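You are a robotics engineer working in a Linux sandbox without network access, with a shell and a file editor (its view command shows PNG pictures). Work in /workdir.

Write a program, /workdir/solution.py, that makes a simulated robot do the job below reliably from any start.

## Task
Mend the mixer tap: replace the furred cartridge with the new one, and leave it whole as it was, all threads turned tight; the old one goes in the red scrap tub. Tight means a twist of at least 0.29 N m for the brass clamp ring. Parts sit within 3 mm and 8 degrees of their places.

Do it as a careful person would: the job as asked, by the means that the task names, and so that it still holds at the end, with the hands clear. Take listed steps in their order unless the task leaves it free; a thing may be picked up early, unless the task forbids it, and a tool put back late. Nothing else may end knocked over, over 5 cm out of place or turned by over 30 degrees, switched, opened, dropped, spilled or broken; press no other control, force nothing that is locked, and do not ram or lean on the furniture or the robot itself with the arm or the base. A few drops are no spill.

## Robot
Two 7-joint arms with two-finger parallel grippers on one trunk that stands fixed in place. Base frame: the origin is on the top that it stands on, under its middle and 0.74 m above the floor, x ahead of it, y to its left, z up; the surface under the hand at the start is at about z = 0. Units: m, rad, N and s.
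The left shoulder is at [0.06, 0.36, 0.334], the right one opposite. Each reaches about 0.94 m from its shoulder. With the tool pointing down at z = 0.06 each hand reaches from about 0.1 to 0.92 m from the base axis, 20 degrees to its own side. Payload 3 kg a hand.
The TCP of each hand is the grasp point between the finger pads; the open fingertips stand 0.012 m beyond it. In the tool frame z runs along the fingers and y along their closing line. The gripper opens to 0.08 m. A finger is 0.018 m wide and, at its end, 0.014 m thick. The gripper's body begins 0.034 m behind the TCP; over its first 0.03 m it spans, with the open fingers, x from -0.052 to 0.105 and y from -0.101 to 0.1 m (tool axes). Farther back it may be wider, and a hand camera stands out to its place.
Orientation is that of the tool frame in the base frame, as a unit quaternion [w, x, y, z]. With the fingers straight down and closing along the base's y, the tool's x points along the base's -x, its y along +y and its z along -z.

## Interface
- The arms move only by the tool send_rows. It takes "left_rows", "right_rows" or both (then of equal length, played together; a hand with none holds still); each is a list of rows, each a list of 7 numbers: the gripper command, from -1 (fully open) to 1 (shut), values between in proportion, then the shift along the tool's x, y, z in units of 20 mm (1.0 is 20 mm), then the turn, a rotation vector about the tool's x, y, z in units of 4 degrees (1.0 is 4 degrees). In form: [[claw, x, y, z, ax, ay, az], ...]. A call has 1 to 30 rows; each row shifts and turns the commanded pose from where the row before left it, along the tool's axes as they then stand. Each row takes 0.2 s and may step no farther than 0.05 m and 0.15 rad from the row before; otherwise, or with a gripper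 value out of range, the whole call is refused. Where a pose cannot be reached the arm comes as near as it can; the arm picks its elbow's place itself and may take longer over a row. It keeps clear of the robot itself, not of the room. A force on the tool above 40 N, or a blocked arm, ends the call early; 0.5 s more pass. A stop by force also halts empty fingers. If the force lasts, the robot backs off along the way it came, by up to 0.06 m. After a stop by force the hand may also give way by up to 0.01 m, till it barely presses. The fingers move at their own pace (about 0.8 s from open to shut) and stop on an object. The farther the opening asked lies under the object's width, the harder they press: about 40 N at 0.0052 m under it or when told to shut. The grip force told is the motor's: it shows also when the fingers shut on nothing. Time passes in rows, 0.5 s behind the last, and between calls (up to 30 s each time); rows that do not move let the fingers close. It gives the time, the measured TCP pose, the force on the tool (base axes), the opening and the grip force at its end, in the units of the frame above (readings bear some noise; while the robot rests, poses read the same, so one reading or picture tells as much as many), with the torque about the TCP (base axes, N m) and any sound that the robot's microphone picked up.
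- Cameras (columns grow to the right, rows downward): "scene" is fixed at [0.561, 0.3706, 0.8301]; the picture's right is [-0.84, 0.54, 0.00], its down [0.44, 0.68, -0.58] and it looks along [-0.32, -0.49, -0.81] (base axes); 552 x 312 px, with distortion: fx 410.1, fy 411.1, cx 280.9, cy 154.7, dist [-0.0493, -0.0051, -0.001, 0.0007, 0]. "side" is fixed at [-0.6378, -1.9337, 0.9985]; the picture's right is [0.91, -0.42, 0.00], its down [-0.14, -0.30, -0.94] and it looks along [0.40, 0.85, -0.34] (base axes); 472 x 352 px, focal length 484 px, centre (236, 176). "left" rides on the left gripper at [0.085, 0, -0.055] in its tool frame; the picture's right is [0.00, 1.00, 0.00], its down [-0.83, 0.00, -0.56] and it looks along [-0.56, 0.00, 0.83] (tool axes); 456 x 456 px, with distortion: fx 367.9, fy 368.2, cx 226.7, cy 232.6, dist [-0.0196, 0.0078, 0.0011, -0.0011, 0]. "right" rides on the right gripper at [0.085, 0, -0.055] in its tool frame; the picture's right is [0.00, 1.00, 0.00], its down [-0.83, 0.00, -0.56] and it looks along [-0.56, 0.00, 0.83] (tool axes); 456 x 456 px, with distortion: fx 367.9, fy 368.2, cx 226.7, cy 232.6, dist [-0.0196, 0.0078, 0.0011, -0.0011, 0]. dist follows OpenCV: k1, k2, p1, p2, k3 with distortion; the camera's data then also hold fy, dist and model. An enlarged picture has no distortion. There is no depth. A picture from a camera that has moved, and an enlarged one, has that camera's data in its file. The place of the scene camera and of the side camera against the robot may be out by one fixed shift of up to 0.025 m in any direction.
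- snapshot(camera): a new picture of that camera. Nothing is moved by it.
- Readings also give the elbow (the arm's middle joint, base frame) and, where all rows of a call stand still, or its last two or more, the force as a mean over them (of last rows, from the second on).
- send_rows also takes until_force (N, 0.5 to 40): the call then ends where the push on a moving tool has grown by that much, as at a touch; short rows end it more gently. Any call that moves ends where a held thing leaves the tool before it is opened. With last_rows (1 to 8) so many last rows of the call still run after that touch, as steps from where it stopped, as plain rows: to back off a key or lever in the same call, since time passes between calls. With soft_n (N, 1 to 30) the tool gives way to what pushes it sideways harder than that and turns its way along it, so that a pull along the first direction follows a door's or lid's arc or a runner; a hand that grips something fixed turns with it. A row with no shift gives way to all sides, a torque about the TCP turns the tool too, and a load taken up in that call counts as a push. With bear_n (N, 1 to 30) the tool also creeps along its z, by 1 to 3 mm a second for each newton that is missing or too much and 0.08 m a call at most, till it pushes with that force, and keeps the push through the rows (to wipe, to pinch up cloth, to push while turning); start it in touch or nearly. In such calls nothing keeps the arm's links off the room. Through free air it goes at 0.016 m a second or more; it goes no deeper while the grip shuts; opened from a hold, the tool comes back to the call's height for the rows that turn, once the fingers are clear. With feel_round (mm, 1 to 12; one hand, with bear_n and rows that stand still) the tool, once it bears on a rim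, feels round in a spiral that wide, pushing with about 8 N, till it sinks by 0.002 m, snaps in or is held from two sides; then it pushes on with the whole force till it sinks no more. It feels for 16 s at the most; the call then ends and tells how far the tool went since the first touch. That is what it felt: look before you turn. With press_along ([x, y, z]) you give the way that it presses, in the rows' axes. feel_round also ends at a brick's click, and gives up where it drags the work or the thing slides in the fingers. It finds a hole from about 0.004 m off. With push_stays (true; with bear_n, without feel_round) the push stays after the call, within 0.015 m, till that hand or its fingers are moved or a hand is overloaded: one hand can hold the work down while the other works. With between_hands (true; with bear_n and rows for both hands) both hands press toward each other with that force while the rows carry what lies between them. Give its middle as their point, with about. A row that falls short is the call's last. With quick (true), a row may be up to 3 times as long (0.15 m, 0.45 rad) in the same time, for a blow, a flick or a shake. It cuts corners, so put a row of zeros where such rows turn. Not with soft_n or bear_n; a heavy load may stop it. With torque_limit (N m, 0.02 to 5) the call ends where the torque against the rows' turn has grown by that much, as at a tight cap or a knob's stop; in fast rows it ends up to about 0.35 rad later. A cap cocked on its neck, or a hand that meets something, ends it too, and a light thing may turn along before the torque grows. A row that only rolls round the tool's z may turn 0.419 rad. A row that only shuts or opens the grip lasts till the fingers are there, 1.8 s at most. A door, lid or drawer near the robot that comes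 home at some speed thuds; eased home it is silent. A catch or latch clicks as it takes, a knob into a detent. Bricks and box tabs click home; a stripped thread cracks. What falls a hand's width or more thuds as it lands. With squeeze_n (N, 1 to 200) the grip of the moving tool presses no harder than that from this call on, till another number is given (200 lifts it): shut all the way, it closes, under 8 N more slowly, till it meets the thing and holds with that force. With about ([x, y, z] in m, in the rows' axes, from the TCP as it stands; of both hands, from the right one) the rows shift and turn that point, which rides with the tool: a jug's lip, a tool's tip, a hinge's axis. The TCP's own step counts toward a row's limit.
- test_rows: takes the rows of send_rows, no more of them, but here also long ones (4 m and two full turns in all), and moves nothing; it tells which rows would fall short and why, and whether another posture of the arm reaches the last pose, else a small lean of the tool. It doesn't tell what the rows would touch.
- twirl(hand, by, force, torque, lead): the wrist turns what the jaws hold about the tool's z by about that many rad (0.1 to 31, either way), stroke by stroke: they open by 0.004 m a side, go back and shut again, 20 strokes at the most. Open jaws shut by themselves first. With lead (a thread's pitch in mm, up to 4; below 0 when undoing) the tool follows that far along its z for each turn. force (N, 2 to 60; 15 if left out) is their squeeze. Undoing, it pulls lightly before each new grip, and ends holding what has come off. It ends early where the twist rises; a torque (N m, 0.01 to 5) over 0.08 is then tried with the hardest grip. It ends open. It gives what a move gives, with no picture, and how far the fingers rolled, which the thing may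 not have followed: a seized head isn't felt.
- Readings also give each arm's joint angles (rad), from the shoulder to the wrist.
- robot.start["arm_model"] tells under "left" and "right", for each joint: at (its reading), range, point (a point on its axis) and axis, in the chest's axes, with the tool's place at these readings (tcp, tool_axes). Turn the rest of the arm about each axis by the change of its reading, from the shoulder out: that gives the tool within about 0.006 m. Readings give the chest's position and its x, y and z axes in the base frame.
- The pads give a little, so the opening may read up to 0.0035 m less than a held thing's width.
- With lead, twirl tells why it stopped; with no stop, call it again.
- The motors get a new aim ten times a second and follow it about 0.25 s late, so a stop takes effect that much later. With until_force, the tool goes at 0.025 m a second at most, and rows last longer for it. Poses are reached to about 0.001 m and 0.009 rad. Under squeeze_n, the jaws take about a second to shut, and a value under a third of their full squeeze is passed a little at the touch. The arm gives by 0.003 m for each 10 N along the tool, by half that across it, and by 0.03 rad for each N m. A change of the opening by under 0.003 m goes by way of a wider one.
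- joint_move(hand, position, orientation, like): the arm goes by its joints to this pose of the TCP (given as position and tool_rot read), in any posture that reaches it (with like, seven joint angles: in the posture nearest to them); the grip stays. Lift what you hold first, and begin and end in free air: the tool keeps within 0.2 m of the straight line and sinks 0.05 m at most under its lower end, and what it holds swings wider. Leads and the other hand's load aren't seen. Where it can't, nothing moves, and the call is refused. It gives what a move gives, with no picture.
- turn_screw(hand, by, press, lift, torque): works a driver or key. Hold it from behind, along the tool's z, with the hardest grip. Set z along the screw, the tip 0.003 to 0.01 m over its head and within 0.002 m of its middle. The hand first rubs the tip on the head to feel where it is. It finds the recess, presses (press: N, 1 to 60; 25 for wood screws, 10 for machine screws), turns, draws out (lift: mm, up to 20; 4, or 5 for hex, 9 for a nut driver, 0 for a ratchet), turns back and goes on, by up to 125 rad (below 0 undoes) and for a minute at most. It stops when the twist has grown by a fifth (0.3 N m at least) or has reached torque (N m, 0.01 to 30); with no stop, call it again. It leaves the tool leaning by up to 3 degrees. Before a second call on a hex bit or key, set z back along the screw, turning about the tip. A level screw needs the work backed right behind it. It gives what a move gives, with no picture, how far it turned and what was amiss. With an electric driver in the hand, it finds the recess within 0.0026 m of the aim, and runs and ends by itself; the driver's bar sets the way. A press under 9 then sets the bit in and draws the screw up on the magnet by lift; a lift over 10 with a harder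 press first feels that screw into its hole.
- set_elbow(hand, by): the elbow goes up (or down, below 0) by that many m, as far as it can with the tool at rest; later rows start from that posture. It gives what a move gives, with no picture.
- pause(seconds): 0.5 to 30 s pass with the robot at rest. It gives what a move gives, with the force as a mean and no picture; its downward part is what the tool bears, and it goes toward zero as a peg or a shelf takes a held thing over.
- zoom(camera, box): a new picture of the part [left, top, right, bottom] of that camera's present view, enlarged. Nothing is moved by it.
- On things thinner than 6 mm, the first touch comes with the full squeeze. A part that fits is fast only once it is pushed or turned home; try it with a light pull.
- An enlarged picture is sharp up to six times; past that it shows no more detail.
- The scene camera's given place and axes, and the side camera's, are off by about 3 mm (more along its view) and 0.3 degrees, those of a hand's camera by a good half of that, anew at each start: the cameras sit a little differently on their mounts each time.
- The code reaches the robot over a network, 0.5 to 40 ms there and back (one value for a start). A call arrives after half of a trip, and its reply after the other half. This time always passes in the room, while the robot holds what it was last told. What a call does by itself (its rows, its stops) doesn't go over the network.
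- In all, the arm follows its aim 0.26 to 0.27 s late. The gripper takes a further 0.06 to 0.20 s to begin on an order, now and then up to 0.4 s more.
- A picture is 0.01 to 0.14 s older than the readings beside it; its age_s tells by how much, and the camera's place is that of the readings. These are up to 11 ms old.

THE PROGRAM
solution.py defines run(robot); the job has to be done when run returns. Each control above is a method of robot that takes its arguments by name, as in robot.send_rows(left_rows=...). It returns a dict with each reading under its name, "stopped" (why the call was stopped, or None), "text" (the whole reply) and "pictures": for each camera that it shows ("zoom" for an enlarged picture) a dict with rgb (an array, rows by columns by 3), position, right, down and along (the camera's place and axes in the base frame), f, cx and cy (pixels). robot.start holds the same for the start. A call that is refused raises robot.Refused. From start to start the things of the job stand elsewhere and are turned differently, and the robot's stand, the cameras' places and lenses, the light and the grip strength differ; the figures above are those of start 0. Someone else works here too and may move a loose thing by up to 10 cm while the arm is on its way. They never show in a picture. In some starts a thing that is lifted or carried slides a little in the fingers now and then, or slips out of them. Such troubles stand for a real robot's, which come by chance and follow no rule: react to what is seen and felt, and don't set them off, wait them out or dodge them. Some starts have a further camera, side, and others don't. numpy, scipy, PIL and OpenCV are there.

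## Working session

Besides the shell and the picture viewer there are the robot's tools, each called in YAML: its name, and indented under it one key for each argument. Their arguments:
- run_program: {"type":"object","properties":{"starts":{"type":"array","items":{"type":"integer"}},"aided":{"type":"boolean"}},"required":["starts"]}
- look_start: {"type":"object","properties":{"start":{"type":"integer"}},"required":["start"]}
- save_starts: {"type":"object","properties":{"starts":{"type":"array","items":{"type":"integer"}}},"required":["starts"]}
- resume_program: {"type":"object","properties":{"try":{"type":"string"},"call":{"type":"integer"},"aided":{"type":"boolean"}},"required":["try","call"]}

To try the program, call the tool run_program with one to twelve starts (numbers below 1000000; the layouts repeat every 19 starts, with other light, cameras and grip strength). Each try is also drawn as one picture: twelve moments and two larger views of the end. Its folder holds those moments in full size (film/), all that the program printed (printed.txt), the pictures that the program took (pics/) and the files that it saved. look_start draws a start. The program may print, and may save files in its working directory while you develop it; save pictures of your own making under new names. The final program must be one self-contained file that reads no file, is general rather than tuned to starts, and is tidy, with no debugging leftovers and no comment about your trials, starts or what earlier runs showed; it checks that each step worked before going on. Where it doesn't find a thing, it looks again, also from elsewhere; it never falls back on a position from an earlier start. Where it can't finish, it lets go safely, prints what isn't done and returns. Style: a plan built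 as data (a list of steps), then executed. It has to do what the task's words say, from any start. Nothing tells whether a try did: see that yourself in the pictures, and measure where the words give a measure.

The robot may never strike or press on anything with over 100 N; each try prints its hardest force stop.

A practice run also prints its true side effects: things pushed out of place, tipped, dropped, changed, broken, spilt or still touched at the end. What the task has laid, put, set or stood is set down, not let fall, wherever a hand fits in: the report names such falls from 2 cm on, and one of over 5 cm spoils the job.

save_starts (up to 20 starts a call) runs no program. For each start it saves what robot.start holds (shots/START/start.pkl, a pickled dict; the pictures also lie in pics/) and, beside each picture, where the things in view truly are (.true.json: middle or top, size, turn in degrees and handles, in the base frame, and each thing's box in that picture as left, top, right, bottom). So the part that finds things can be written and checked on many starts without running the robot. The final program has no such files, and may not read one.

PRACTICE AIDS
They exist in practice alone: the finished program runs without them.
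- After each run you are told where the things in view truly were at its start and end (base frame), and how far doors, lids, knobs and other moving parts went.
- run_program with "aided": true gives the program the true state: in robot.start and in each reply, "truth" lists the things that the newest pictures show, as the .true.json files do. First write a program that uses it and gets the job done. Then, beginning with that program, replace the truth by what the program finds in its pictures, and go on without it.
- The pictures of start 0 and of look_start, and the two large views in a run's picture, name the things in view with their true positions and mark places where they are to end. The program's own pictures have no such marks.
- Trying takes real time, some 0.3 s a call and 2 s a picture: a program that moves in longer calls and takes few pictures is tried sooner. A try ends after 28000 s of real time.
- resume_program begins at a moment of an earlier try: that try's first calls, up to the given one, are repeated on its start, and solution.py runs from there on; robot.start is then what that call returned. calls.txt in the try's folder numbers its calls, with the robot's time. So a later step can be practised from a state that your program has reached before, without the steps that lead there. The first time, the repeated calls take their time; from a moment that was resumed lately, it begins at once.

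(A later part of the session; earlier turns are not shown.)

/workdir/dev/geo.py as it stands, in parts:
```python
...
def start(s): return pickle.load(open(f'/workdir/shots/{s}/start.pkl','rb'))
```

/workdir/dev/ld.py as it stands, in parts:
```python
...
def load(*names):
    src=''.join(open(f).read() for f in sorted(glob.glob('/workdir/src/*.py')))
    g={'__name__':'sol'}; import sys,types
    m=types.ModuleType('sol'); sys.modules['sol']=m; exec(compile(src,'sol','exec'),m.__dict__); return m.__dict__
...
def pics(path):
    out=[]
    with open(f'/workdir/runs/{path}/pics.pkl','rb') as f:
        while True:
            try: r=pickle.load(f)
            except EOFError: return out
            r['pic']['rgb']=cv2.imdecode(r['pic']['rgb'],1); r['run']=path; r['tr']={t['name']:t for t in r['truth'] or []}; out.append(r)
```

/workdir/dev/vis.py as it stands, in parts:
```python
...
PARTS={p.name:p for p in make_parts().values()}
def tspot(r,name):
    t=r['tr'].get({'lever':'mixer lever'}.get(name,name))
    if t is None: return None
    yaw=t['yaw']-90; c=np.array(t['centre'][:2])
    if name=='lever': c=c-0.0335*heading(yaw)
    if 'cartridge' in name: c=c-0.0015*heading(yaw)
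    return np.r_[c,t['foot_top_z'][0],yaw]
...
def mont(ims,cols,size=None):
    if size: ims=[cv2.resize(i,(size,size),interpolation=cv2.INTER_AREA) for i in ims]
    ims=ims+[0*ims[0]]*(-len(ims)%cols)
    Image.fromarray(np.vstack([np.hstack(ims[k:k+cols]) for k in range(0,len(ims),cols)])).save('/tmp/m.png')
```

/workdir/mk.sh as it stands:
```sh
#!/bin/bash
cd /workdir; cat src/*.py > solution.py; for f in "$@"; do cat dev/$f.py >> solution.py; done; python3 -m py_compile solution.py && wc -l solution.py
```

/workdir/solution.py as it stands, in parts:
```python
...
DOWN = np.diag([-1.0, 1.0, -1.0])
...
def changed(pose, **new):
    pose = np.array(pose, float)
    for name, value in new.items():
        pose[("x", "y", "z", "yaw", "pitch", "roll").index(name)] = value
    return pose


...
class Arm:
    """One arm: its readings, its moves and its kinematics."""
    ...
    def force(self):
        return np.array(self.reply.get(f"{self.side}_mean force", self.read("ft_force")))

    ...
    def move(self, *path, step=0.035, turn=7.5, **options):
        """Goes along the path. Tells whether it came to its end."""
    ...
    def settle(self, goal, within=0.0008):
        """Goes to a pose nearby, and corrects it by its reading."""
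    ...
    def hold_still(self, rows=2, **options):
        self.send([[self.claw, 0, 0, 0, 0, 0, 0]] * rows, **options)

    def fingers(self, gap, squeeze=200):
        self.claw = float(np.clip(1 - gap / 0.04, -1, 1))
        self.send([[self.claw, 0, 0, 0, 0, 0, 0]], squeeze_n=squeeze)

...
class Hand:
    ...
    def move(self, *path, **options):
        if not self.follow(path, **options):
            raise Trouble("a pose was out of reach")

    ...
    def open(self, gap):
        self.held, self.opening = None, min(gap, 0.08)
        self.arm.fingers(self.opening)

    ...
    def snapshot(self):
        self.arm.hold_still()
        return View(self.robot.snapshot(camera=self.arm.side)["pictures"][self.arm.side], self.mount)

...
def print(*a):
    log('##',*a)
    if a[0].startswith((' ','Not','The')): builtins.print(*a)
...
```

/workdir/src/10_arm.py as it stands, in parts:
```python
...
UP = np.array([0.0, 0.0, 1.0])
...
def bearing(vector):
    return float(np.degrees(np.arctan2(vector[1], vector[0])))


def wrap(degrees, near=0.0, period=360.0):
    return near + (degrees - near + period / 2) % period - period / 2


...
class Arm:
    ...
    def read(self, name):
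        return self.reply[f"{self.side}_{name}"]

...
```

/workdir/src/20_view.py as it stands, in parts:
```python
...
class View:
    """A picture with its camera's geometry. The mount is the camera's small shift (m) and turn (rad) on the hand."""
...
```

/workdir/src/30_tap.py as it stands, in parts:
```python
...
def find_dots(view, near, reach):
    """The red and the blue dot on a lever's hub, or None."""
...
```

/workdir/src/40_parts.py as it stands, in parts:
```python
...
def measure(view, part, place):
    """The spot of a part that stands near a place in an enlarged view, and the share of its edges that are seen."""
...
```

View /workdir/runs/019_start7/film.png

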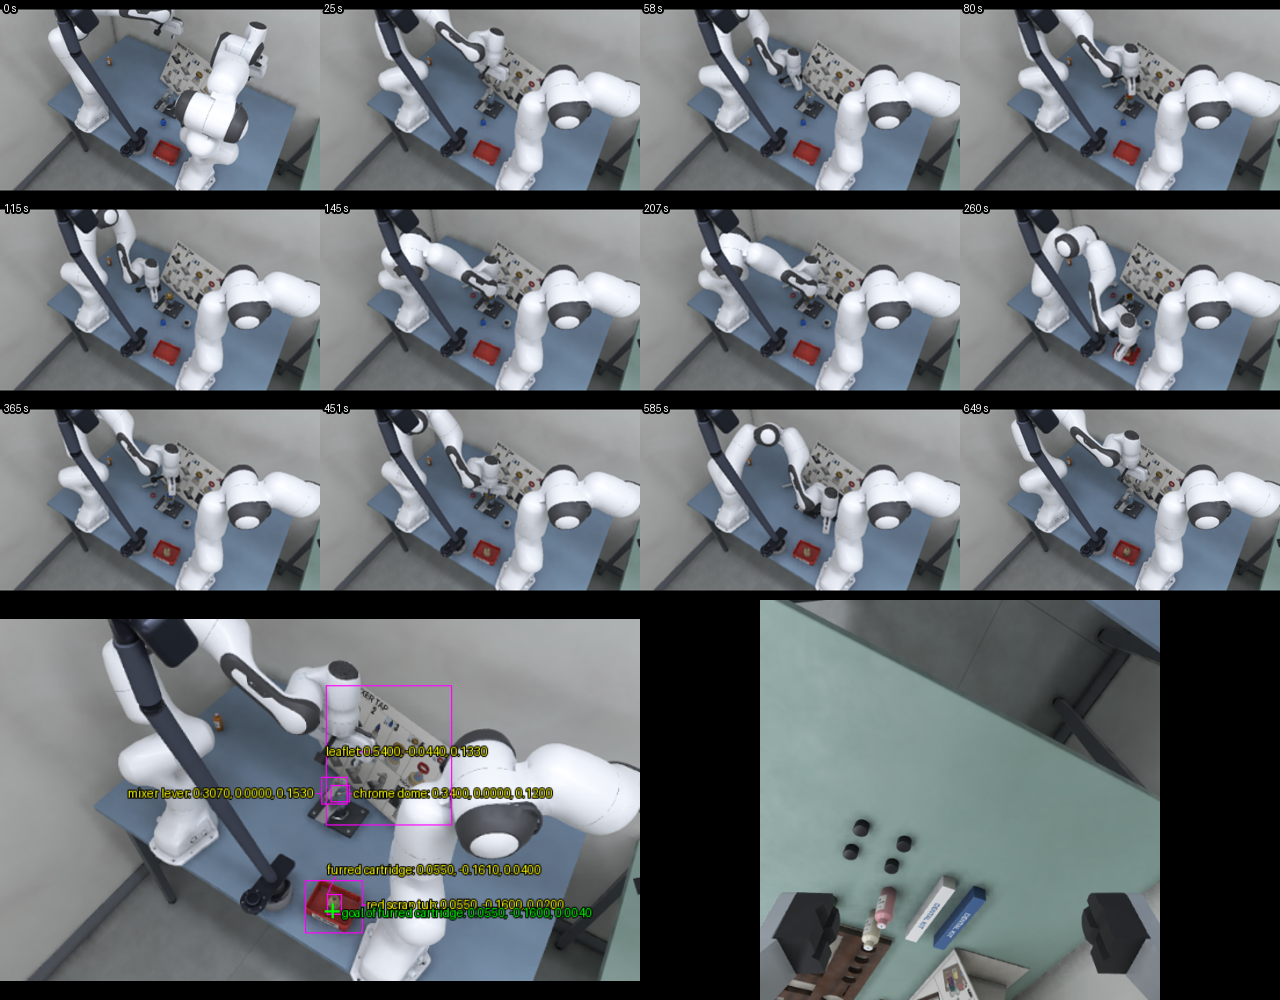

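```bash
cd /workdir && for f in runs/01[4-9]_start*/log.txt; do echo == $f; grep -n 'HEARD' $f | sed -E 's/\{[^}]*\}/&/' | cut -c1-200 | sed -E 's/STOP.*HEARD/HEARD/'; done 2>/dev/null | tail -120
```

```text
== runs/014_start0/log.txt
== runs/014_start1/log.txt
== runs/014_start11/log.txt
== runs/014_start12/log.txt
== runs/014_start17/log.txt
== runs/014_start2/log.txt
== runs/014_start4/log.txt
== runs/014_start5/log.txt
== runs/015_start0/log.txt
27:[40 48s]      send 1 {'squeeze_n': 200} [ 0.3404 -0.      0.1545] [-2.2  0.   0. ] F [0.17, -0.05, 0.77] T 0.0 gap 0.0413  HEARD pop  
52:[66 82s]      send 10 {'until_force': 25} [ 0.3405 -0.0002  0.1403] [-52.2  -0.2  -0.2] F [-0.2, 0.3, -0.9] T 0.02 gap 0.0549  HEARD pop  
== runs/015_start4/log.txt
69:[81 58s]      send 10 {'until_force': 25} [ 0.0094 -0.2003  0.1733] [-14.9  -0.2   0. ] F [0.6, 0.1, -0.7] T -0.01 gap 0.0417  HEARD pop  
96:[109 93s]      send 10 {'until_force': 25} [ 0.0105 -0.1994  0.1426] [-95.3  -0.2  -0.2] F [0.3, 0.9, -0.3] T 0.02 gap 0.0547  HEARD pop  
== runs/016_start1/log.txt
97:[108 51s]      send 10 {'until_force': 25} [ 0.0599 -0.2007  0.1733] [-30.3   0.1  -0.1] F [0.0, -0.5, -0.5] T 0.03 gap 0.0409  HEARD pop  
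122:[134 82s]      send 10 {'until_force': 25} [ 0.0604 -0.2013  0.1425] [-90.2  -0.1   0.1] F [0.6, 0.3, -0.9] T 0.0 gap 0.0535  HEARD pop  
777:[802 785s]      send 17 {'until_force': 3.0} [ 0.0599 -0.2     0.1218] [-89.6   0.2  -0.1] F [-0.5, -3.3, -1.3] T 0.01 gap 0.0537 STOP stopped in row 17 (left hand): the force on the tool changed 
== runs/016_start2/log.txt
27:[39 50s]      send 10 {'until_force': 25} [ 0.0098 -0.1508  0.1733] [-175.5    0.2   -0.3] F [0.2, 0.0, -1.2] T 0.0 gap 0.0411  HEARD pop  
47:[60 79s]      send 10 {'until_force': 25} [ 0.01   -0.1509  0.1441] [-95.5   0.1  -0.1] F [0.8, 0.2, -0.3] T 0.0 gap 0.0545  HEARD pop  
636:[662 723s]      send 17 {'until_force': 3.0} [ 0.01   -0.1498  0.1223] [-95.4  -0.2   0. ] F [0.9, -3.2, -3.0] T 0.03 gap 0.0544 STOP stopped in row 16 (left hand): the force on the tool changed b
734:[764 774s]      send 7 {'bear_n': 14.0, 'soft_n': 1.5} [ 0.0096 -0.1502  0.1533] [174.4   0.2  -0. ] F [1.25, 1.74, 11.58] T 0.0 gap 0.0415  HEARD snap  
== runs/016_start3/log.txt
23:[36 43s]      send 1 {'squeeze_n': 200} [0.3398 0.0002 0.1519] [-2.1 -0.1 -0.1] F [0.08, 0.02, 0.07] T 0.0 gap 0.0414  HEARD pop  
44:[58 73s]      send 10 {'until_force': 25} [ 0.3409 -0.0001  0.1412] [-52.3   0.1   0.1] F [0.0, -0.6, 0.1] T -0.01 gap 0.0549  HEARD pop  
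895:[925 950s]      send 18 {'until_force': 3.0} [0.3398 0.0003 0.1217] [-52.1  -0.2  -0.1] F [2.3, -0.6, -1.4] T -0.02 gap 0.0546 STOP stopped in row 16 (left hand): the force on the tool changed by 
921:[954 988s]      send 27 {'until_force': 3.0} [ 0.3403 -0.0002  0.1532] [-1.9  0.1  0.2] F [2.0, -3.1, -5.6] T -0.06 gap 0.0414 STOP stopped in row 25 (left hand): the force on the tool changed by 
== runs/016_start4/log.txt
65:[77 55s]      send 10 {'until_force': 25} [ 0.0094 -0.1999  0.1733] [-15.1   0.    0. ] F [-0.2, -0.5, -0.7] T -0.02 gap 0.0421  HEARD pop  
86:[99 86s]      send 10 {'until_force': 25} [ 0.0099 -0.2     0.1416] [-95.1   0.1   0.1] F [-0.3, -0.3, 0.2] T 0.0 gap 0.0546  HEARD pop  
== runs/016_start5/log.txt
24:[36 49s]      send 10 {'until_force': 25} [0.3407 0.0992 0.1723] [-2.7 -0.  -0.1] F [0.4, -0.9, -1.6] T -0.01 gap 0.0414  HEARD pop  
44:[57 78s]      send 10 {'until_force': 25} [0.3401 0.0996 0.1416] [-43.1  -0.2   0.3] F [-0.6, 0.1, -0.4] T 0.01 gap 0.0553  HEARD pop  
465:[495 620s]      send 7 {'bear_n': 14.0, 'soft_n': 1.5} [0.3407 0.1001 0.1538] [-3.  -0.2  0. ] F [-0.95, 1.36, 12.31] T -0.01 gap 0.0412  HEARD snap  
== runs/016_start6/log.txt
== runs/016_start7/log.txt
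24:[37 52s]      send 10 {'until_force': 25} [0.341  0.0018 0.1723] [-2.1  0.1 -0.1] F [-0.4, 0.1, -1.5] T 0.04 gap 0.0414  HEARD pop  
44:[58 79s]      send 10 {'until_force': 25} [0.3404 0.0004 0.1419] [-52.1  -0.    0.3] F [-0.1, 0.0, 0.2] T -0.02 gap 0.0548  HEARD pop  
== runs/016_start8/log.txt
27:[39 44s]      send 10 {'until_force': 25} [ 0.0098 -0.1499  0.1737] [-175.2   -0.2    0.4] F [-0.2, -0.2, -0.9] T 0.01 gap 0.0413  HEARD pop  
46:[59 70s]      send 1 {'squeeze_n': 200} [ 0.01   -0.1491  0.122 ] [-95.6   0.2   0.5] F [0.06, 0.02, -0.13] T 0.02 gap 0.0548  HEARD pop  
975:[1008 979s]      send 17 {'until_force': 3.0} [ 0.0102 -0.1496  0.1224] [-95.6  -0.2   0. ] F [-0.3, -1.5, -2.3] T 0.01 gap 0.0553 STOP stopped in row 16 (left hand): the force on the tool changed
1023:[1059 1020s]      send 7 {'bear_n': 14.0, 'soft_n': 1.5} [ 0.0097 -0.15    0.153 ] [-175.8   -0.     0.1] F [1.16, 0.69, 10.86] T 0.01 gap 0.0418  HEARD snap  
== runs/017_start1/log.txt
== runs/017_start7/log.txt
== runs/018_start1/log.txt
== runs/018_start7/log.txt
== runs/019_start1/log.txt
93:[98 45s]      send 10 {'until_force': 25} [ 0.0601 -0.2002  0.1737] [-30.   -0.1   0.1] F [-0.2, -0.3, -1.4] T 0.01 gap 0.041   HEARD pop  
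112:[118 77s]      send 10 {'until_force': 25} [ 0.06   -0.2006  0.1416] [-90.2   0.2   0.2] F [-0.3, 0.1, 0.3] T -0.02 gap 0.0539   HEARD pop  
545:[569 654s]      send 7 {'bear_n': 14.0, 'soft_n': 1.5} [ 0.0602 -0.2004  0.1215] [-70.3  -0.1   0.2] F [0.42, 3.27, 9.89] T -0.02 gap 0.0552   HEARD snap  
== runs/019_start7/log.txt
28:[37 49s]      send 10 {'until_force': 25} [0.3406 0.0013 0.1717] [-2.1 -0.2  0.2] F [0.3, -0.1, -1.4] T 0.02 gap 0.041   HEARD pop  
47:[57 76s]      send 10 {'until_force': 25} [ 0.3406 -0.      0.1425] [-52.   -0.1  -0.2] F [0.0, 0.2, 0.8] T 0.01 gap 0.0551   HEARD pop  
452:[488 606s]      send 7 {'bear_n': 14.0, 'soft_n': 1.5} [ 0.3406 -0.0008  0.1204] [-52.5  -0.2  -0.2] F [-1.79, 1.85, 9.38] T -0.05 gap 0.0544   HEARD snap  
477:[516 640s]      send 7 {'bear_n': 14.0, 'soft_n': 1.5} [0.3409 0.0002 0.1522] [-1.4  0.1 -0. ] F [-0.39, 1.0, 11.8] T -0.01 gap 0.0413   HEARD snap  
478:[517 641s]      send 1 {'squeeze_n': 200} [0.3409 0.0002 0.1522] [-1.4  0.1  0.1] F [0.15, -0.23, 0.34] T -0.03 gap 0.0602   HEARD pop  
```

```bash
cd /workdir && cat runs/019_start7/printed.txt | tail -30; tail -22 runs/019_start7/calls.txt | cut -c1-300
```

```text
  the new cartridge has to be taken anew
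  tightened to 0.41 N m
The tap is mended.
504 622.7 s send_rows
505 623.8 s send_rows
506 625.0 s send_rows
507 625.0 s test_rows
508 627.5 s send_rows
509 628.4 s send_rows
510 628.4 s snapshot
511 629.8 s send_rows
512 630.5 s send_rows
513 634.7 s send_rows
514 636.6 s send_rows
515 638.0 s send_rows
516 639.9 s send_rows
517 641.4 s send_rows
518 642.6 s send_rows
519 643.7 s send_rows
520 644.6 s send_rows
521 644.6 s snapshot
522 644.7 s zoom
523 646.8 s send_rows
524 647.7 s send_rows
525 648.9 s send_rows
```

```bash
cd /workdir && cat dev/devhead.py dev/e11.py; sed -n '/## fit the chrome dome/,/## fit the lever/p' runs/016_start5/log.txt | cut -c1-200 | tail -12; for s in 1 2 3 8; do echo; sed -n '/## fit the lever/,$p' runs/016_start$s/log.txt | cut -c1-220 | tail -14; done
```

```text
import builtins, pickle
np.set_printoptions(precision=4, suppress=True, linewidth=170)
_log=open('log.txt','w')
def log(*a,**k): builtins.print(*a,file=_log,flush=True,**k)
def run(robot):
    L=Arm(robot,'left'); L.claw=1
    L.grip(0.056); settle(L,[0.34,0,0.1262],down(0))
    for k in range(3):
        L.r=robot.twirl(hand='left',by=24,force=15,lead=1.5,torque=0.45); short(L,'twirl'); L.extra(); tr(robot,'brass')
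        if L.r['stopped']: break
    L.claw=-0.5; L.grip(0); short(L,'grip'); tr(robot,'brass')
    Z=[1,0,0,0,0,0,0]
    for k in range(3):
        L.send([[1,0,0,0,0,0,0.25],Z]); T=[L.g('wrist_torque')[2]]
        for j in range(7): T.append(robot.pause(seconds=0.5)['left_wrist_torque'][2])
        print(T,np.mean(T)); tr(robot,'brass')
    L.grip(0.065); L.go([0.34,0,0.2],down(0))
    for name,h,z0,z1,op in (('red',0.0135,0.169,0.130,0.05),('dome',0.018,0.174,0.117,0.068),('lever',0.0145,0.171,0.148,0.06)):
        c={'red':[0.2,0.07],'dome':[0.2,-0.01],'lever':[0.3,0.2]}[name]; yaw=0 if name!='dome' else 180
        if name=='dome': yaw=-90
        L.grip(op); L.go([*c,0.2],down(yaw)); t=tr(robot,name); c=np.array(t['centre'][:2])
        if name=='lever':
            yaw=t['yaw']+90; c=c+0.0335*np.array([np.cos(np.radians(yaw)),np.sin(np.radians(yaw))])
        if name=='dome':
            L.go([c[0]-0.02,c[1],0.1],down(yaw))
        L.go([*c,0.045],down(yaw)); settle(L,[*c,h],down(yaw)); L.grip(0); short(L,'grip'); tr(robot,name)
        L.go([*c,0.2],down(yaw)); yaw=0 if name!='dome' else -90
        L.go([0.34,0,0.2],down(yaw)); settle(L,[0.34,0,z0],down(yaw)); tr(robot,name)
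        while L.p[2]>z1:
            dz=0.004 if L.p[2]>z1+0.012 else 0.001
            L.send([[1,0,0,dz/0.02,0,0,0],Z,Z],until_force=20); short(L,name)
            if L.r['stopped'] or L.g('ft_force')[2]>18: break
        tr(robot,name); L.grip(op); L.go([0.34,0,0.22]); tr(robot,name)
[457 566s]      send 2  [0.3406 0.0987 0.2   ] [-43.    0.    0.1] F [-0.06, 0.15, -0.1] T 0.01 gap 0.055    
[458 566s] in hand over tap chrome dome foot [ 0.0006 -0.0002  0.018 ] believed [-0.0001  0.      0.0184] twist -137.0 -136.6 tilt 0
[459 567s]      send 2  [0.3404 0.0987 0.1881] [-43.    0.    0.1] F [0.1, 0.2, 0.3] T 0.01 gap 0.055    
[460 568s]      send 1  [0.3403 0.1004 0.1882] [-43.    0.    0.1] F [-0.2, -0.8, 0.0] T -0.02 gap 0.055    
[461 569s]      send 1  [0.3404 0.1003 0.1882] [-43.    0.    0.1] F [-0.4, -0.3, -0.3] T -0.01 gap 0.055    
[462 575s]      send 30 {'until_force': 3.0} [0.3398 0.1008 0.1429] [-43.    0.    0.1] F [-0.9, -0.1, -0.9] T -0.02 gap 0.055    
[463 579s]      send 18 {'until_force': 3.0} [0.3404 0.0996 0.1229] [-43.    0.    0.1] F [1.0, 0.0, 0.3] T 0.01 gap 0.055 STOP stopped in row 15 (left hand): the force on the tool changed by as much 
[464 581s]      send 7 {'bear_n': 14.0, 'soft_n': 1.5} [0.34   0.1001 0.1207] [-42.8  -0.5  -0.3] F [0.73, -1.41, 8.85] T -0.07 gap 0.0551    
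[465 582s]      send 1 {'squeeze_n': 200} [0.3403 0.1001 0.1206] [-42.8  -0.6  -0.3] F [0.26, -0.78, -0.03] T 0.02 gap 0.0684    
[466 583s]      send 3  [0.3374 0.102  0.1324] [-42.8  -0.1  -0.2] F [0.5, -0.2, -0.1] T 0.03 gap 0.0684    
[467 585s]      send 5  [0.3357 0.1018 0.1996] [-42.8  -0.1  -0.2] F [-0.1, 0.6, -0.5] T -0.02 gap 0.0684   q[-0.1 -0.4  0.9  2.7  0.5  0.7 -0.4] 
[467 585s] ## fit the lever

    ~~~~~~~~~~~~~~~^^^^^^^^^^^^^^
  File "solution.py", line 1042, in turn_round
    pose = self.hand.go(islice(self.free_spots(part, yaws), 60), purpose="to a free place")[-1]
           ~~~~~~~~~~~~^^^^^^^^^^^^^^^^^^^^^^^^^^^^^^^^^^^^^^^^^^^^^^^^^^^^^^^^^^^^^^^^^^^^
  File "solution.py", line 676, in go
    choices = list(choices)
  File "solution.py", line 943, in free_spots
    for yaw in (yaws(place) if yaws else self.hand.yaws(place)[:9:4]):
                ~~~~^^^^^^^
  File "solution.py", line 1038, in yaws
    best = self.arm.natural_yaw(place) + twists[0] - self.hand.twist
                                         ~~~~~~^^^
IndexError: list index out of range


[759 764s]      send 2  [ 0.0101 -0.1487  0.1872] [174.4   0.    0.1] F [0.3, -0.9, -0.6] T 0.0 gap 0.0415    
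[760 765s]      send 1  [ 0.0096 -0.1504  0.188 ] [174.4   0.    0.1] F [-0.5, -0.2, -0.5] T -0.04 gap 0.0415    
[761 769s]      send 26 {'until_force': 3.0} [ 0.0089 -0.1503  0.1655] [174.4   0.    0.1] F [1.0, 0.0, 0.3] T 0.0 gap 0.0415 STOP stopped in row 17 (left hand): the force on the tool changed by as much as was asked; the
[762 771s]      send 7 {'bear_n': 5.0, 'soft_n': 1.5} [ 0.0091 -0.15    0.1565] [174.4   0.1   0.1] F [1.51, -0.06, -0.35] T -0.01 gap 0.0415    
[763 772s]      send 5 {'until_force': 3.0} [ 0.0091 -0.1499  0.1543] [174.3   0.    0.1] F [1.5, -0.4, 0.5] T 0.0 gap 0.0415 STOP stopped in row 4 (left hand): the force on the tool changed by as much as was asked; the 
[764 774s]      send 7 {'bear_n': 14.0, 'soft_n': 1.5} [ 0.0096 -0.1502  0.1533] [174.4   0.2  -0. ] F [1.25, 1.74, 11.58] T 0.0 gap 0.0415  HEARD snap  
[765 775s]      send 1 {'squeeze_n': 200} [ 0.0096 -0.1502  0.1533] [174.4   0.1  -0. ] F [-0.12, 0.0, -0.27] T 0.0 gap 0.0563    
[766 777s]      send 3  [ 0.01   -0.1491  0.1594] [174.4   0.2  -0. ] F [-0.2, 0.8, -0.8] T -0.02 gap 0.0563    
[767 778s]      send 3  [ 0.0103 -0.1495  0.1934] [174.4   0.2  -0. ] F [0.8, -0.6, 0.4] T 0.0 gap 0.0563    
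[767 778s] ## take the hand away
[768 779s]      send 1 {'squeeze_n': 200} [ 0.0098 -0.1495  0.1934] [174.4   0.4  -0.4] F [0.02, 0.13, -0.14] T -0.01 gap 0.0799    
[769 780s]      send 3  [ 0.0097 -0.1491  0.206 ] [174.4   0.4  -0.4] F [-0.4, 0.1, 1.1] T 0.01 gap 0.0799    
[770 782s]      send 6  [ 0.0104 -0.1492  0.2941] [174.4   0.4  -0.4] F [-0.5, 0.6, 0.1] T -0.01 gap 0.0799   q[ 0.2  1.1  1.8  2.2 -1.1  1.5 -0.8] 
[770 782s] ## The tap is mended.

[950 981s]      send 2  [0.3407 0.0007 0.1993] [-2.5 -0.  -0.2] F [0.12, -0.05, -0.73] T -0.03 gap 0.0414    
[951 981s] in hand over tap lever foot [0.0002 0.0003 0.0143] believed [-0.     -0.      0.0142] twist -177.5 -177.6 tilt 0
[952 982s]      send 2  [0.3406 0.0004 0.188 ] [-2.6 -0.1 -0.2] F [-0.5, 0.0, -0.2] T -0.03 gap 0.0414    
[953 983s]      send 1  [0.3397 0.0002 0.1879] [-1.9  0.1  0.3] F [-0.5, -0.3, -1.6] T -0.01 gap 0.0414    
[954 988s]      send 27 {'until_force': 3.0} [ 0.3403 -0.0002  0.1532] [-1.9  0.1  0.2] F [2.0, -3.1, -5.6] T -0.06 gap 0.0414 STOP stopped in row 25 (left hand): the force on the tool changed by as much as was asked; th
[955 990s]      send 7 {'bear_n': 14.0, 'soft_n': 1.5} [ 0.3403 -0.0002  0.1531] [-2.1 -0.1  0.2] F [0.41, -0.94, 11.01] T 0.03 gap 0.0414    
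[956 992s]      send 1 {'squeeze_n': 200} [ 0.3403 -0.0002  0.1531] [-2.1  0.1  0.2] F [0.37, 0.14, 0.41] T 0.02 gap 0.0561    
[957 993s]      send 3  [0.3384 0.0035 0.1628] [-2.1  0.1  0.1] F [-0.1, -0.5, 1.2] T -0.02 gap 0.0561    
[958 995s]      send 3  [0.3387 0.0039 0.1978] [-2.1  0.   0.1] F [0.5, 0.3, -0.5] T -0.01 gap 0.0561    
[958 995s] ## take the hand away
[959 996s]      send 1 {'squeeze_n': 200} [0.3386 0.0039 0.1977] [-2.1  0.1  0.2] F [0.38, 0.35, -0.05] T -0.02 gap 0.0801    
[960 997s]      send 3  [0.3391 0.0032 0.2096] [-2.1  0.1  0.1] F [0.5, -0.1, 0.6] T -0.04 gap 0.0801    
[961 998s]      send 6  [0.338  0.003  0.2974] [-2.1  0.   0.3] F [0.1, -0.4, -0.4] T 0.0 gap 0.0801   q[-1.2  0.5  2.1  2.4 -0.5  1.   1.2] 
[961 998s] ## The tap is mended.

[1054 1011s]      send 29  [ 0.0094 -0.1505  0.1994] [-175.6    0.2    0.1] F [-0.1, 0.5, -0.9] T -0.02 gap 0.0418   q[ 0.2  1.1  1.6  2.2 -1.2  1.3 -0.6] 
[1055 1012s]      send 2  [ 0.0095 -0.1502  0.1994] [-175.6    0.1    0.2] F [-0.34, -0.25, -1.08] T 0.01 gap 0.0418    
[1056 1012s] in hand over tap lever foot [-0.     -0.0003  0.0144] believed [0.0005 0.     0.0143] twist 175.6 175.7 tilt 0
[1057 1013s]      send 2  [ 0.0097 -0.1497  0.1879] [-175.6    0.1    0.2] F [0.2, -0.2, -0.6] T 0.0 gap 0.0418    
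[1058 1018s]      send 26 {'until_force': 3.0} [ 0.0097 -0.1499  0.1543] [-175.6    0.1    0.2] F [0.3, -0.5, 1.0] T 0.01 gap 0.0418 STOP stopped in row 25 (left hand): the force on the tool changed by as much as was ask
[1059 1020s]      send 7 {'bear_n': 14.0, 'soft_n': 1.5} [ 0.0097 -0.15    0.153 ] [-175.8   -0.     0.1] F [1.16, 0.69, 10.86] T 0.01 gap 0.0418  HEARD snap  
[1060 1022s]      send 1 {'squeeze_n': 200} [ 0.0097 -0.15    0.153 ] [-175.8   -0.     0.1] F [0.05, -0.06, 0.33] T 0.01 gap 0.0564    
[1061 1023s]      send 3  [ 0.0093 -0.1496  0.1598] [-175.8   -0.     0.1] F [0.1, -0.9, 0.3] T 0.0 gap 0.0564    
[1062 1024s]      send 3  [ 0.0092 -0.1494  0.1954] [-175.6   -0.     0.1] F [-0.5, 0.9, -0.4] T -0.06 gap 0.0564    
[1062 1024s] ## take the hand away
[1063 1025s]      send 1 {'squeeze_n': 200} [ 0.0092 -0.1493  0.1952] [-175.8   -0.     0.1] F [-0.04, -0.18, 0.33] T -0.04 gap 0.0801    
[1064 1026s]      send 3  [ 0.0097 -0.1491  0.2069] [-175.6   -0.     0.1] F [-1.7, -0.4, -0.3] T -0.01 gap 0.0801    
[1065 1028s]      send 6  [ 0.0095 -0.1487  0.297 ] [-175.8   -0.     0.1] F [0.6, 0.0, -0.8] T 0.02 gap 0.0801   q[ 0.2  1.   1.8  2.2 -1.   1.4 -0.7] 
[1065 1028s] ## The tap is mended.
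```

```bash
cd /workdir && cp solution.py /tmp/solution_019.py && ls shots | head -30 && cat > dev/xhead.py <<'EOF'

import builtins, pickle
np.set_printoptions(precision=4, suppress=True, linewidth=200)
_log=open('log.txt','w')
def log(*a,**k): builtins.print(*a,file=_log,flush=True,**k)
class R:
    def __init__(s,r,start):
        s.r=r; s.Refused=r.Refused; s.start=dict(r.start); s.T={}
        if 'arm_model' not in s.start:
            s.start['arm_model']=pickle.load(open(f'/workdir/shots/{start}/start.pkl','rb'))['arm_model']
    def __getattr__(s,name):
        def call(**k):
            rep=getattr(s.r,name)(**k)
            for t in rep.get('truth') or []: s.T[t['name']]=t
            if 'left_position' in rep and name not in('snapshot','zoom'):
                o={a:b for a,b in k.items() if not a.endswith('rows') and a not in('position','orientation','like','hand')}
                w,x,y,z=rep['left_tool_rot']; e=(Rotation.from_quat([x,y,z,w])*Rotation.from_matrix(DOWN)).as_euler('ZYX',degrees=True)
                log(name[:4],len(k.get('left_rows',[])),o or '',np.array(rep['left_position']),e.round(1),'F',rep.get('left_mean force',rep['left_ft_force']),'T',rep['left_wrist_torque'],'gap',rep['left_finger_gap'],'STOP' if rep['stopped'] else '',rep.get('heard') or '')
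            return rep
        return call
    def tr(s,*names):
        s.snapshot(camera='left')
        for n in names:
            t=s.T.get(n); log('   TRUE',n,t and (t['centre'],t['yaw'],'tilt',t['tilt'],t['foot_top_z']))
EOF
cat > dev/x1.py <<'EOF'
def run(robot):
    r=R(robot,1); a=Arm(r,'left'); a.claw=1; L='mixer lever'
    a.fingers(0.06); a.move(changed(a.aim,z=0.2),step=0.01); r.tr(L)
    a.fingers(0.0); a.settle(changed(a.aim,x=0.06,y=-0.2,z=0.185))
    for k in range(16):
        a.move(changed(a.aim,z=a.aim[2]-0.001)); a.hold_still(2)
        if a.force[2]>16: break
    a.move(changed(a.aim,z=0.2),step=0.005); a.fingers(0.06); r.tr(L)
    a.settle(changed(a.aim,x=0.06,y=-0.2,z=0.153)); a.fingers(0.0); r.tr(L)
    for k in range(6):
        a.move(changed(a.aim,yaw=a.aim[3]+3)); a.hold_still(2); r.tr(L)
    for k in range(6):
        a.move(changed(a.aim,yaw=a.aim[3]-3)); a.hold_still(2); r.tr(L)
    for k in range(10):
        a.move(changed(a.aim,z=a.aim[2]+0.0007)); a.hold_still(2)
    r.tr(L)
EOF
./mk.sh xhead x1
```

```text
0
1
10
11
12
13
14
15
16
17
18
2
3
4
5
6
7
8
9
1486 solution.py
```

resume_program:
  try: "019_start1"
  call: 598
  aided: true

```text
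start 1: the program ran to its end; ended at 772 s after 100 calls; force stops 0; side effects: mixer lever is still touched; picture: runs/020_start1/film.png
truly, at the start (base frame, m): new cartridge middle [0.236, 0.018, 0.036], turned -62.0 degrees; chrome dome middle [0.06, -0.2, 0.12], turned 90.0 degrees; mixer lever middle [0.093, -0.2, 0.155], turned 90.0 degrees; red scrap tub top [0.345, -0.04, 0.004], turned -84.0 degrees
truly, at the end (base frame, m): new cartridge middle [0.062, -0.2, 0.117], turned 90.0 degrees; chrome dome middle [0.06, -0.2, 0.12], turned 100.0 degrees; mixer lever middle [0.094, -0.2, 0.16], turned 92.0 degrees; furred cartridge middle [0.347, -0.04, 0.04], turned 105.0 degrees; red scrap tub top [0.345, -0.04, 0.004], turned -84.0 degrees; leaflet middle [-0.225, -0.171, 0.133], turned 84.0 degrees; red scrap tub middle [0.345, -0.04, 0.02], turned 96.0 degrees
```

```bash
cd /workdir && cut -c1-200 runs/020_start1/log.txt
```

```text
send 1 {'squeeze_n': 200} [ 0.0627 -0.2022  0.1543] [-39.2   0.1  -0. ] F [0.0, 0.24, 0.3] T [-0.01, 0.02, 0.02] gap 0.0598  
send 5  [ 0.0631 -0.2022  0.1994] [-39.2   0.1  -0. ] F [-0.4, 1.1, 0.4] T [-0.01, 0.04, 0.0] gap 0.0598  
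   TRUE mixer lever ([0.093, -0.203, 0.155], 84.0, 'tilt', 0, [0.139, 0.172])
send 1 {'squeeze_n': 200} [ 0.0633 -0.2023  0.1996] [-39.2   0.1   0.1] F [-0.11, 0.2, 0.16] T [0.01, -0.01, 0.0] gap 0.0  
send 2  [ 0.0604 -0.1999  0.1839] [-39.2   0.1   0.1] F [-0.4, 1.0, 0.4] T [0.0, 0.0, 0.02] gap 0.0  
send 1  [ 0.0605 -0.1997  0.1848] [-39.    0.1   0.1] F [0.6, -0.1, -0.1] T [0.01, -0.02, 0.01] gap 0.0  
send 1  [ 0.0602 -0.1998  0.1838] [-39.2   0.1   0.1] F [0.3, 0.3, 0.0] T [-0.05, -0.03, -0.01] gap 0.0  
send 2  [ 0.0603 -0.1997  0.1838] [-39.2   0.1   0.1] F [0.06, 0.01, 0.25] T [-0.03, -0.01, 0.01] gap 0.0  
send 1  [ 0.0604 -0.1999  0.1829] [-39.2   0.1   0.1] F [0.4, -0.8, 0.2] T [-0.01, 0.0, 0.01] gap 0.0  
send 2  [ 0.0604 -0.1999  0.1829] [-39.2   0.1   0.1] F [0.03, -0.29, 0.11] T [0.03, 0.04, 0.03] gap 0.0  
send 1  [ 0.0606 -0.1999  0.1821] [-39.2   0.1   0.1] F [0.2, -0.1, 0.0] T [0.01, -0.02, -0.01] gap 0.0  
send 2  [ 0.0605 -0.1999  0.1819] [-39.2   0.1   0.1] F [0.01, -0.1, 0.08] T [0.03, -0.04, 0.03] gap 0.0  
send 1  [ 0.0604 -0.1997  0.1807] [-39.2   0.1   0.1] F [0.0, 0.8, 0.2] T [0.01, 0.0, -0.03] gap 0.0  
send 2  [ 0.0604 -0.1997  0.1807] [-39.2   0.1   0.1] F [-0.37, -0.02, -0.04] T [-0.01, 0.02, -0.02] gap 0.0  
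send 1  [ 0.0603 -0.1998  0.1797] [-39.2   0.1   0.1] F [-0.4, 0.7, -0.8] T [-0.05, -0.03, -0.02] gap 0.0  
send 2  [ 0.0603 -0.1998  0.1797] [-39.2   0.1   0.1] F [0.14, -0.16, -0.14] T [-0.01, 0.03, 0.0] gap 0.0  
send 1  [ 0.06   -0.2007  0.1787] [-39.    0.1   0.1] F [0.4, 0.0, -0.6] T [0.02, 0.02, -0.01] gap 0.0  
send 2  [ 0.0599 -0.2007  0.1788] [-39.2   0.    0.1] F [0.0, -0.11, 0.09] T [0.0, -0.02, 0.0] gap 0.0  
send 1  [ 0.0598 -0.2008  0.1775] [-39.2   0.    0.1] F [0.2, 0.4, 0.4] T [0.0, 0.01, -0.01] gap 0.0  
send 2  [ 0.0598 -0.2008  0.1776] [-39.2   0.    0.1] F [-0.1, 0.09, -0.09] T [-0.01, -0.01, 0.02] gap 0.0  
send 1  [ 0.0597 -0.1993  0.1767] [-39.2   0.1  -0. ] F [-0.4, 0.3, 0.6] T [-0.01, -0.01, 0.02] gap 0.0  
send 2  [ 0.0597 -0.1993  0.1767] [-39.2   0.    0.1] F [0.22, 0.02, -0.19] T [-0.02, -0.04, 0.01] gap 0.0  
send 1  [ 0.0596 -0.1992  0.1761] [-39.    0.    0.1] F [0.8, 0.0, 1.2] T [-0.01, 0.0, 0.02] gap 0.0  
send 2  [ 0.0596 -0.1992  0.176 ] [-39.    0.1  -0. ] F [0.26, 0.04, 1.34] T [0.01, 0.01, 0.04] gap 0.0  
send 1  [ 0.0596 -0.1992  0.176 ] [-39.2   0.1   0.1] F [-0.6, 2.3, 2.9] T [0.01, 0.03, -0.04] gap 0.0  
send 2  [ 0.0596 -0.1993  0.176 ] [-39.2   0.1   0.1] F [-1.31, 2.49, 3.56] T [-0.02, -0.02, 0.0] gap 0.0  
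send 1  [ 0.0596 -0.1993  0.176 ] [-39.2   0.1   0.1] F [-2.2, 4.3, 6.6] T [0.0, -0.03, 0.02] gap 0.0  
send 2  [ 0.0596 -0.1993  0.176 ] [-39.2   0.1   0.1] F [-1.0, 4.08, 6.36] T [0.01, -0.03, 0.02] gap 0.0  
send 1  [ 0.0596 -0.1993  0.176 ] [-39.2   0.1   0.1] F [-0.9, 5.9, 8.0] T [0.0, 0.04, 0.03] gap 0.0  
send 2  [ 0.0596 -0.1993  0.176 ] [-39.2   0.1   0.1] F [-1.14, 5.16, 9.12] T [0.06, -0.02, 0.02] gap 0.0  
send 1  [ 0.0596 -0.1993  0.176 ] [-39.2   0.    0. ] F [0.4, 4.4, 10.4] T [0.0, 0.02, 0.02] gap 0.0  
send 2  [ 0.0596 -0.1993  0.176 ] [-39.2   0.1  -0. ] F [0.61, 4.2, 10.71] T [0.04, 0.01, -0.01] gap 0.0  
send 1  [ 0.0596 -0.1993  0.176 ] [-39.2   0.1   0.1] F [-1.1, 7.2, 13.9] T [0.04, 0.02, 0.03] gap 0.0  
send 2  [ 0.0596 -0.1993  0.176 ] [-39.2   0.1   0.1] F [-1.04, 7.09, 14.33] T [0.02, 0.0, 0.03] gap 0.0  
send 1  [ 0.0596 -0.1994  0.176 ] [-39.2   0.1   0.1] F [-0.3, 8.0, 17.6] T [0.06, -0.01, 0.0] gap 0.0  
send 2  [ 0.0596 -0.1994  0.176 ] [-39.2   0.1   0.1] F [-0.35, 8.18, 16.85] T [0.08, 0.01, 0.01] gap 0.0  
send 6  [ 0.0604 -0.2     0.1988] [-39.2   0.1   0.1] F [-1.2, -0.3, 0.1] T [0.02, 0.01, 0.0] gap 0.0  
send 1 {'squeeze_n': 200} [ 0.0606 -0.2     0.1989] [-39.2   0.1   0.1] F [0.14, 0.15, -0.24] T [-0.04, -0.05, 0.01] gap 0.0599  
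   TRUE mixer lever ([0.093, -0.203, 0.155], 84.0, 'tilt', 0, [0.139, 0.172])
send 5  [ 0.0595 -0.1993  0.1525] [-39.2   0.1   0.1] F [0.5, 0.2, 0.8] T [-0.01, -0.01, 0.02] gap 0.0599  
send 1  [ 0.0606 -0.1999  0.1536] [-39.2   0.1   0.1] F [0.2, -0.7, -0.6] T [-0.04, -0.02, 0.0] gap 0.0599  
send 1 {'squeeze_n': 200} [ 0.0603 -0.2003  0.1535] [-39.2   0.1  -0. ] F [-0.1, -0.5, -0.08] T [0.03, 0.01, -0.02] gap 0.0412  pop
   TRUE mixer lever ([0.093, -0.203, 0.155], 84.0, 'tilt', 0, [0.138, 0.172])
send 1  [ 0.0604 -0.2003  0.1535] [-36.2   0.3   0. ] F [-0.1, -0.8, -0.5] T [0.02, 0.03, 0.0] gap 0.0412  
send 2  [ 0.0604 -0.2002  0.1535] [-36.3   0.3   0. ] F [0.01, -0.02, 0.14] T [-0.01, 0.01, 0.01] gap 0.0412  
   TRUE mixer lever ([0.094, -0.202, 0.155], 87.0, 'tilt', 0, [0.138, 0.172])
send 1  [ 0.0605 -0.2003  0.1535] [-33.1   0.3   0. ] F [1.0, 0.7, -0.3] T [-0.01, 0.01, 0.03] gap 0.0412  
send 2  [ 0.0604 -0.2003  0.1535] [-33.2   0.2  -0.1] F [0.37, -0.32, 0.07] T [-0.01, -0.01, 0.01] gap 0.0412  
   TRUE mixer lever ([0.094, -0.2, 0.155], 90.0, 'tilt', 0, [0.138, 0.172])
send 1  [ 0.0605 -0.2004  0.1535] [-30.1   0.3  -0.1] F [1.1, -0.6, 0.2] T [0.01, 0.03, 0.02] gap 0.0412  
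send 2  [ 0.0604 -0.2004  0.1535] [-30.1   0.3  -0.1] F [-0.1, -0.02, 0.29] T [-0.01, 0.05, 0.03] gap 0.0412  
   TRUE mixer lever ([0.094, -0.198, 0.155], 93.0, 'tilt', 0, [0.138, 0.172])
send 1  [ 0.0604 -0.2003  0.1537] [-28.6   0.3   0.1] F [1.0, 0.4, 3.7] T [0.01, 0.01, -0.82] gap 0.0412  snap
send 2  [ 0.0604 -0.2003  0.1537] [-28.5   0.1   0.1] F [0.65, 1.41, 3.08] T [0.0, 0.03, -0.79] gap 0.0412  
   TRUE mixer lever ([0.093, -0.198, 0.155], 94.0, 'tilt', 0, [0.139, 0.172])
send 1  [ 0.0605 -0.2004  0.1537] [-27.8   0.2   0.1] F [1.3, 0.6, 3.4] T [0.03, 0.02, -1.03] gap 0.0412  
send 2  [ 0.0605 -0.2004  0.1537] [-27.7   0.1   0.1] F [1.56, 1.16, 2.68] T [-0.01, 0.03, -0.95] gap 0.0412  
   TRUE mixer lever ([0.093, -0.198, 0.155], 94.0, 'tilt', 0, [0.139, 0.172])
send 1  [ 0.0605 -0.2004  0.1537] [-27.7   0.1   0.1] F [1.7, 0.8, 3.1] T [0.02, 0.02, -0.86] gap 0.0412  
send 2  [ 0.0605 -0.2004  0.1537] [-27.5   0.    0.1] F [1.51, 1.02, 3.0] T [0.0, 0.05, -0.88] gap 0.0412  
   TRUE mixer lever ([0.093, -0.198, 0.155], 94.0, 'tilt', 0, [0.139, 0.172])
send 1  [ 0.0606 -0.2004  0.1537] [-27.9   0.1   0.1] F [0.9, 1.0, 2.3] T [-0.03, 0.02, 0.53] gap 0.0412  
send 2  [ 0.0606 -0.2004  0.1537] [-28.1   0.3   0.1] F [-0.35, 1.1, 2.69] T [0.01, 0.01, 0.55] gap 0.0412  
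   TRUE mixer lever ([0.093, -0.198, 0.155], 94.0, 'tilt', 0, [0.139, 0.172])
send 1  [ 0.0613 -0.2008  0.1538] [-30.3   0.2  -0.1] F [1.2, -1.8, 3.0] T [-0.03, 0.06, 0.84] gap 0.0407  
send 2  [ 0.0612 -0.2008  0.1537] [-30.4   0.2  -0.1] F [1.39, -1.22, 2.63] T [-0.02, -0.04, 0.71] gap 0.0407  
   TRUE mixer lever ([0.093, -0.198, 0.155], 94.0, 'tilt', 0, [0.139, 0.172])
send 1  [ 0.0605 -0.2003  0.1536] [-33.4   0.1  -0. ] F [0.7, -0.8, 3.1] T [-0.02, 0.0, 0.76] gap 0.0412  
send 2  [ 0.0605 -0.2002  0.1536] [-33.4   0.1  -0. ] F [0.57, 0.17, 3.1] T [0.0, 0.02, 0.76] gap 0.0412  
   TRUE mixer lever ([0.093, -0.198, 0.155], 94.0, 'tilt', 0, [0.139, 0.172])
send 1  [ 0.0602 -0.2001  0.1536] [-36.5   0.3   0. ] F [-0.5, 0.7, 0.2] T [-0.01, -0.01, 0.74] gap 0.0415  
send 2  [ 0.0602 -0.2001  0.1536] [-36.6   0.2  -0.1] F [-0.1, -0.24, 0.57] T [0.12, -0.21, 0.64] gap 0.0415  
   TRUE mixer lever ([0.093, -0.198, 0.155], 94.0, 'tilt', 0, [0.139, 0.172])
send 1  [ 0.0597 -0.1995  0.1537] [-39.2   0.1  -0. ] F [-2.9, 2.7, 0.3] T [-0.07, -0.01, 0.87] gap 0.042  
send 2  [ 0.0597 -0.1995  0.1537] [-39.2   0.1  -0. ] F [-2.64, 3.0, 0.25] T [-0.03, -0.01, 0.83] gap 0.042  
   TRUE mixer lever ([0.093, -0.198, 0.155], 94.0, 'tilt', 0, [0.139, 0.172])
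send 1  [ 0.0588 -0.1988  0.1536] [-42.5   0.1  -0. ] F [-4.1, 5.7, 0.1] T [-0.01, -0.06, 0.92] gap 0.0422  
send 2  [ 0.0588 -0.1987  0.1536] [-42.5   0.1  -0. ] F [-4.52, 5.79, 1.17] T [-0.04, -0.04, 0.89] gap 0.0422  
   TRUE mixer lever ([0.093, -0.198, 0.155], 94.0, 'tilt', 0, [0.139, 0.172])
send 1  [ 0.0587 -0.1987  0.1536] [-42.5   0.1  -0. ] F [-3.2, 5.2, 1.1] T [-0.09, -0.06, 0.92] gap 0.0422  
send 2  [ 0.0587 -0.1987  0.1536] [-42.5   0.1  -0. ] F [-3.81, 5.61, 1.16] T [-0.08, 0.03, 0.91] gap 0.0422  
send 1  [ 0.0587 -0.1987  0.1536] [-42.5   0.3   0. ] F [-2.5, 7.9, -0.7] T [-0.09, 0.02, 0.94] gap 0.0422  
send 2  [ 0.0587 -0.1987  0.1536] [-42.5   0.3   0. ] F [-2.94, 6.68, -0.8] T [0.04, -0.13, 0.76] gap 0.0422  
send 1  [ 0.0587 -0.1987  0.1536] [-42.6   0.3   0. ] F [-7.0, 4.0, -5.6] T [-0.13, -0.03, 0.7] gap 0.0422  
send 2  [ 0.0586 -0.1986  0.1536] [-42.6   0.3   0. ] F [-5.3, 7.02, -2.8] T [0.19, -0.3, 0.82] gap 0.0422  
send 1  [ 0.0586 -0.1986  0.1536] [-42.6   0.3   0. ] F [-3.5, 5.9, -3.2] T [0.1, -0.06, 0.81] gap 0.0422  
send 2  [ 0.0585 -0.1986  0.1536] [-42.6   0.3   0. ] F [-3.98, 5.63, -3.36] T [-0.07, 0.03, 0.73] gap 0.042  
send 1  [ 0.0585 -0.1986  0.1536] [-42.6   0.3  -0.1] F [-6.8, 2.5, -7.4] T [-0.02, -0.02, 0.71] gap 0.042  
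send 2  [ 0.0584 -0.1986  0.1537] [-42.6   0.4  -0. ] F [-5.29, 6.43, -5.56] T [0.12, -0.08, 0.79] gap 0.0419  
send 1  [ 0.0589 -0.1992  0.1558] [-44.    0.3   0.1] F [-3.5, 5.4, -2.7] T [0.07, 0.04, -0.02] gap 0.0417  pop
send 2  [ 0.0589 -0.1992  0.1559] [-44.    0.3   0.1] F [-3.48, 4.65, -2.22] T [0.06, 0.04, -0.02] gap 0.0417  
send 1  [ 0.0589 -0.1992  0.156 ] [-44.    0.3   0.1] F [-3.0, 6.0, -1.9] T [0.06, 0.03, -0.02] gap 0.0417  
send 2  [ 0.0589 -0.1992  0.1561] [-44.    0.3   0.1] F [-3.41, 5.12, -1.85] T [0.08, 0.07, -0.04] gap 0.0417  
send 1  [ 0.0589 -0.1992  0.1562] [-44.    0.3   0.1] F [-2.8, 4.9, -2.5] T [0.04, 0.02, 0.02] gap 0.0417  
send 2  [ 0.059  -0.1991  0.1565] [-44.    0.3   0.1] F [-2.42, 5.04, -2.18] T [0.05, 0.06, 0.03] gap 0.0417  
send 1  [ 0.059  -0.1991  0.1572] [-44.    0.3   0.1] F [-1.6, 4.3, -2.6] T [0.01, 0.05, -0.06] gap 0.0417  
send 2  [ 0.059  -0.1991  0.1573] [-44.    0.3   0.1] F [-2.41, 4.71, -2.74] T [0.06, 0.02, 0.0] gap 0.0417  
send 1  [ 0.059  -0.199   0.1582] [-44.    0.3   0.1] F [-2.3, 3.3, -3.9] T [0.03, 0.03, -0.04] gap 0.0417  
send 2  [ 0.059  -0.199   0.1584] [-44.    0.3   0.1] F [-2.25, 4.58, -2.55] T [0.01, 0.04, -0.01] gap 0.0417  
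   TRUE mixer lever ([0.094, -0.2, 0.16], 92.0, 'tilt', 0, [0.143, 0.177])
```

```bash
cd /workdir && cat > /tmp/a.py <<'EOF'
exec(open('dev/vis.py').read())
ims=[]
for run in ('019_start1','019_start7'):
    for r in pics(run):
        if (r['held']=='lever' and r['tag']=='look_at_load') or (r['tag']=='sees_on_tap lever' and r['kind']=='zoom'):
            v=View(r['pic'],r['mount']); t=tspot(r,'lever'); ims.append(v.rgb.astype(np.uint8))
            d=find_dots(v,t[:3]+0.0263*UP,0.012)
            print(run,r['n'],r['tag'],t, None if d is None else (wrap(bearing(d[1]-d[0])-90,t[3]),d), v.rgb.shape)
            if r['kind']=='zoom': print('  measure',measure(v,PARTS['lever'],np.r_[r['tap'][:2],0.139]))
mont(ims,3,456)
EOF
python3 /tmp/a.py
```

```text
019_start1 105 look_at_load [  0.32  -0.22   0.06 -26.  ] (np.float64(-22.743252624781633), array([[ 0.31, -0.22,  0.08],
       [ 0.32, -0.21,  0.08]])) (456, 456, 3)
019_start1 593 look_at_load [ 0.06 -0.2   0.18  0.  ] (np.float64(1.3811323675656695), array([[ 0.06, -0.2 ,  0.21],
       [ 0.06, -0.19,  0.21]])) (456, 456, 3)
019_start1 604 sees_on_tap lever [ 0.06 -0.2   0.14 -8.  ] (np.float64(-7.581853506745517), array([[ 0.06, -0.2 ,  0.17],
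       [ 0.06, -0.19,  0.17]])) (456, 456, 3)
  measure (array([ 0.06, -0.2 ,  0.14, -8.23]), 0.8663366336633663)
019_start7 43 look_at_load [   0.44    0.18    0.06 -213.  ] (np.float64(-212.02526748356897), array([[0.45, 0.18, 0.09],
       [0.44, 0.17, 0.09]])) (456, 456, 3)
019_start7 510 look_at_load [   0.34    0.      0.18 -179.  ] (np.float64(-178.76811925761422), array([[ 0.35,  0.01,  0.21],
       [ 0.35, -0.  ,  0.21]])) (456, 456, 3)
019_start7 522 sees_on_tap lever [   0.34    0.      0.13 -180.  ] (np.float64(-179.63222939783725), array([[ 0.35,  0.01,  0.16],
       [ 0.35, -0.01,  0.16]])) (456, 456, 3)
  measure (array([   0.34,   -0.  ,    0.14, -179.79]), 0.8465909090909091)
```

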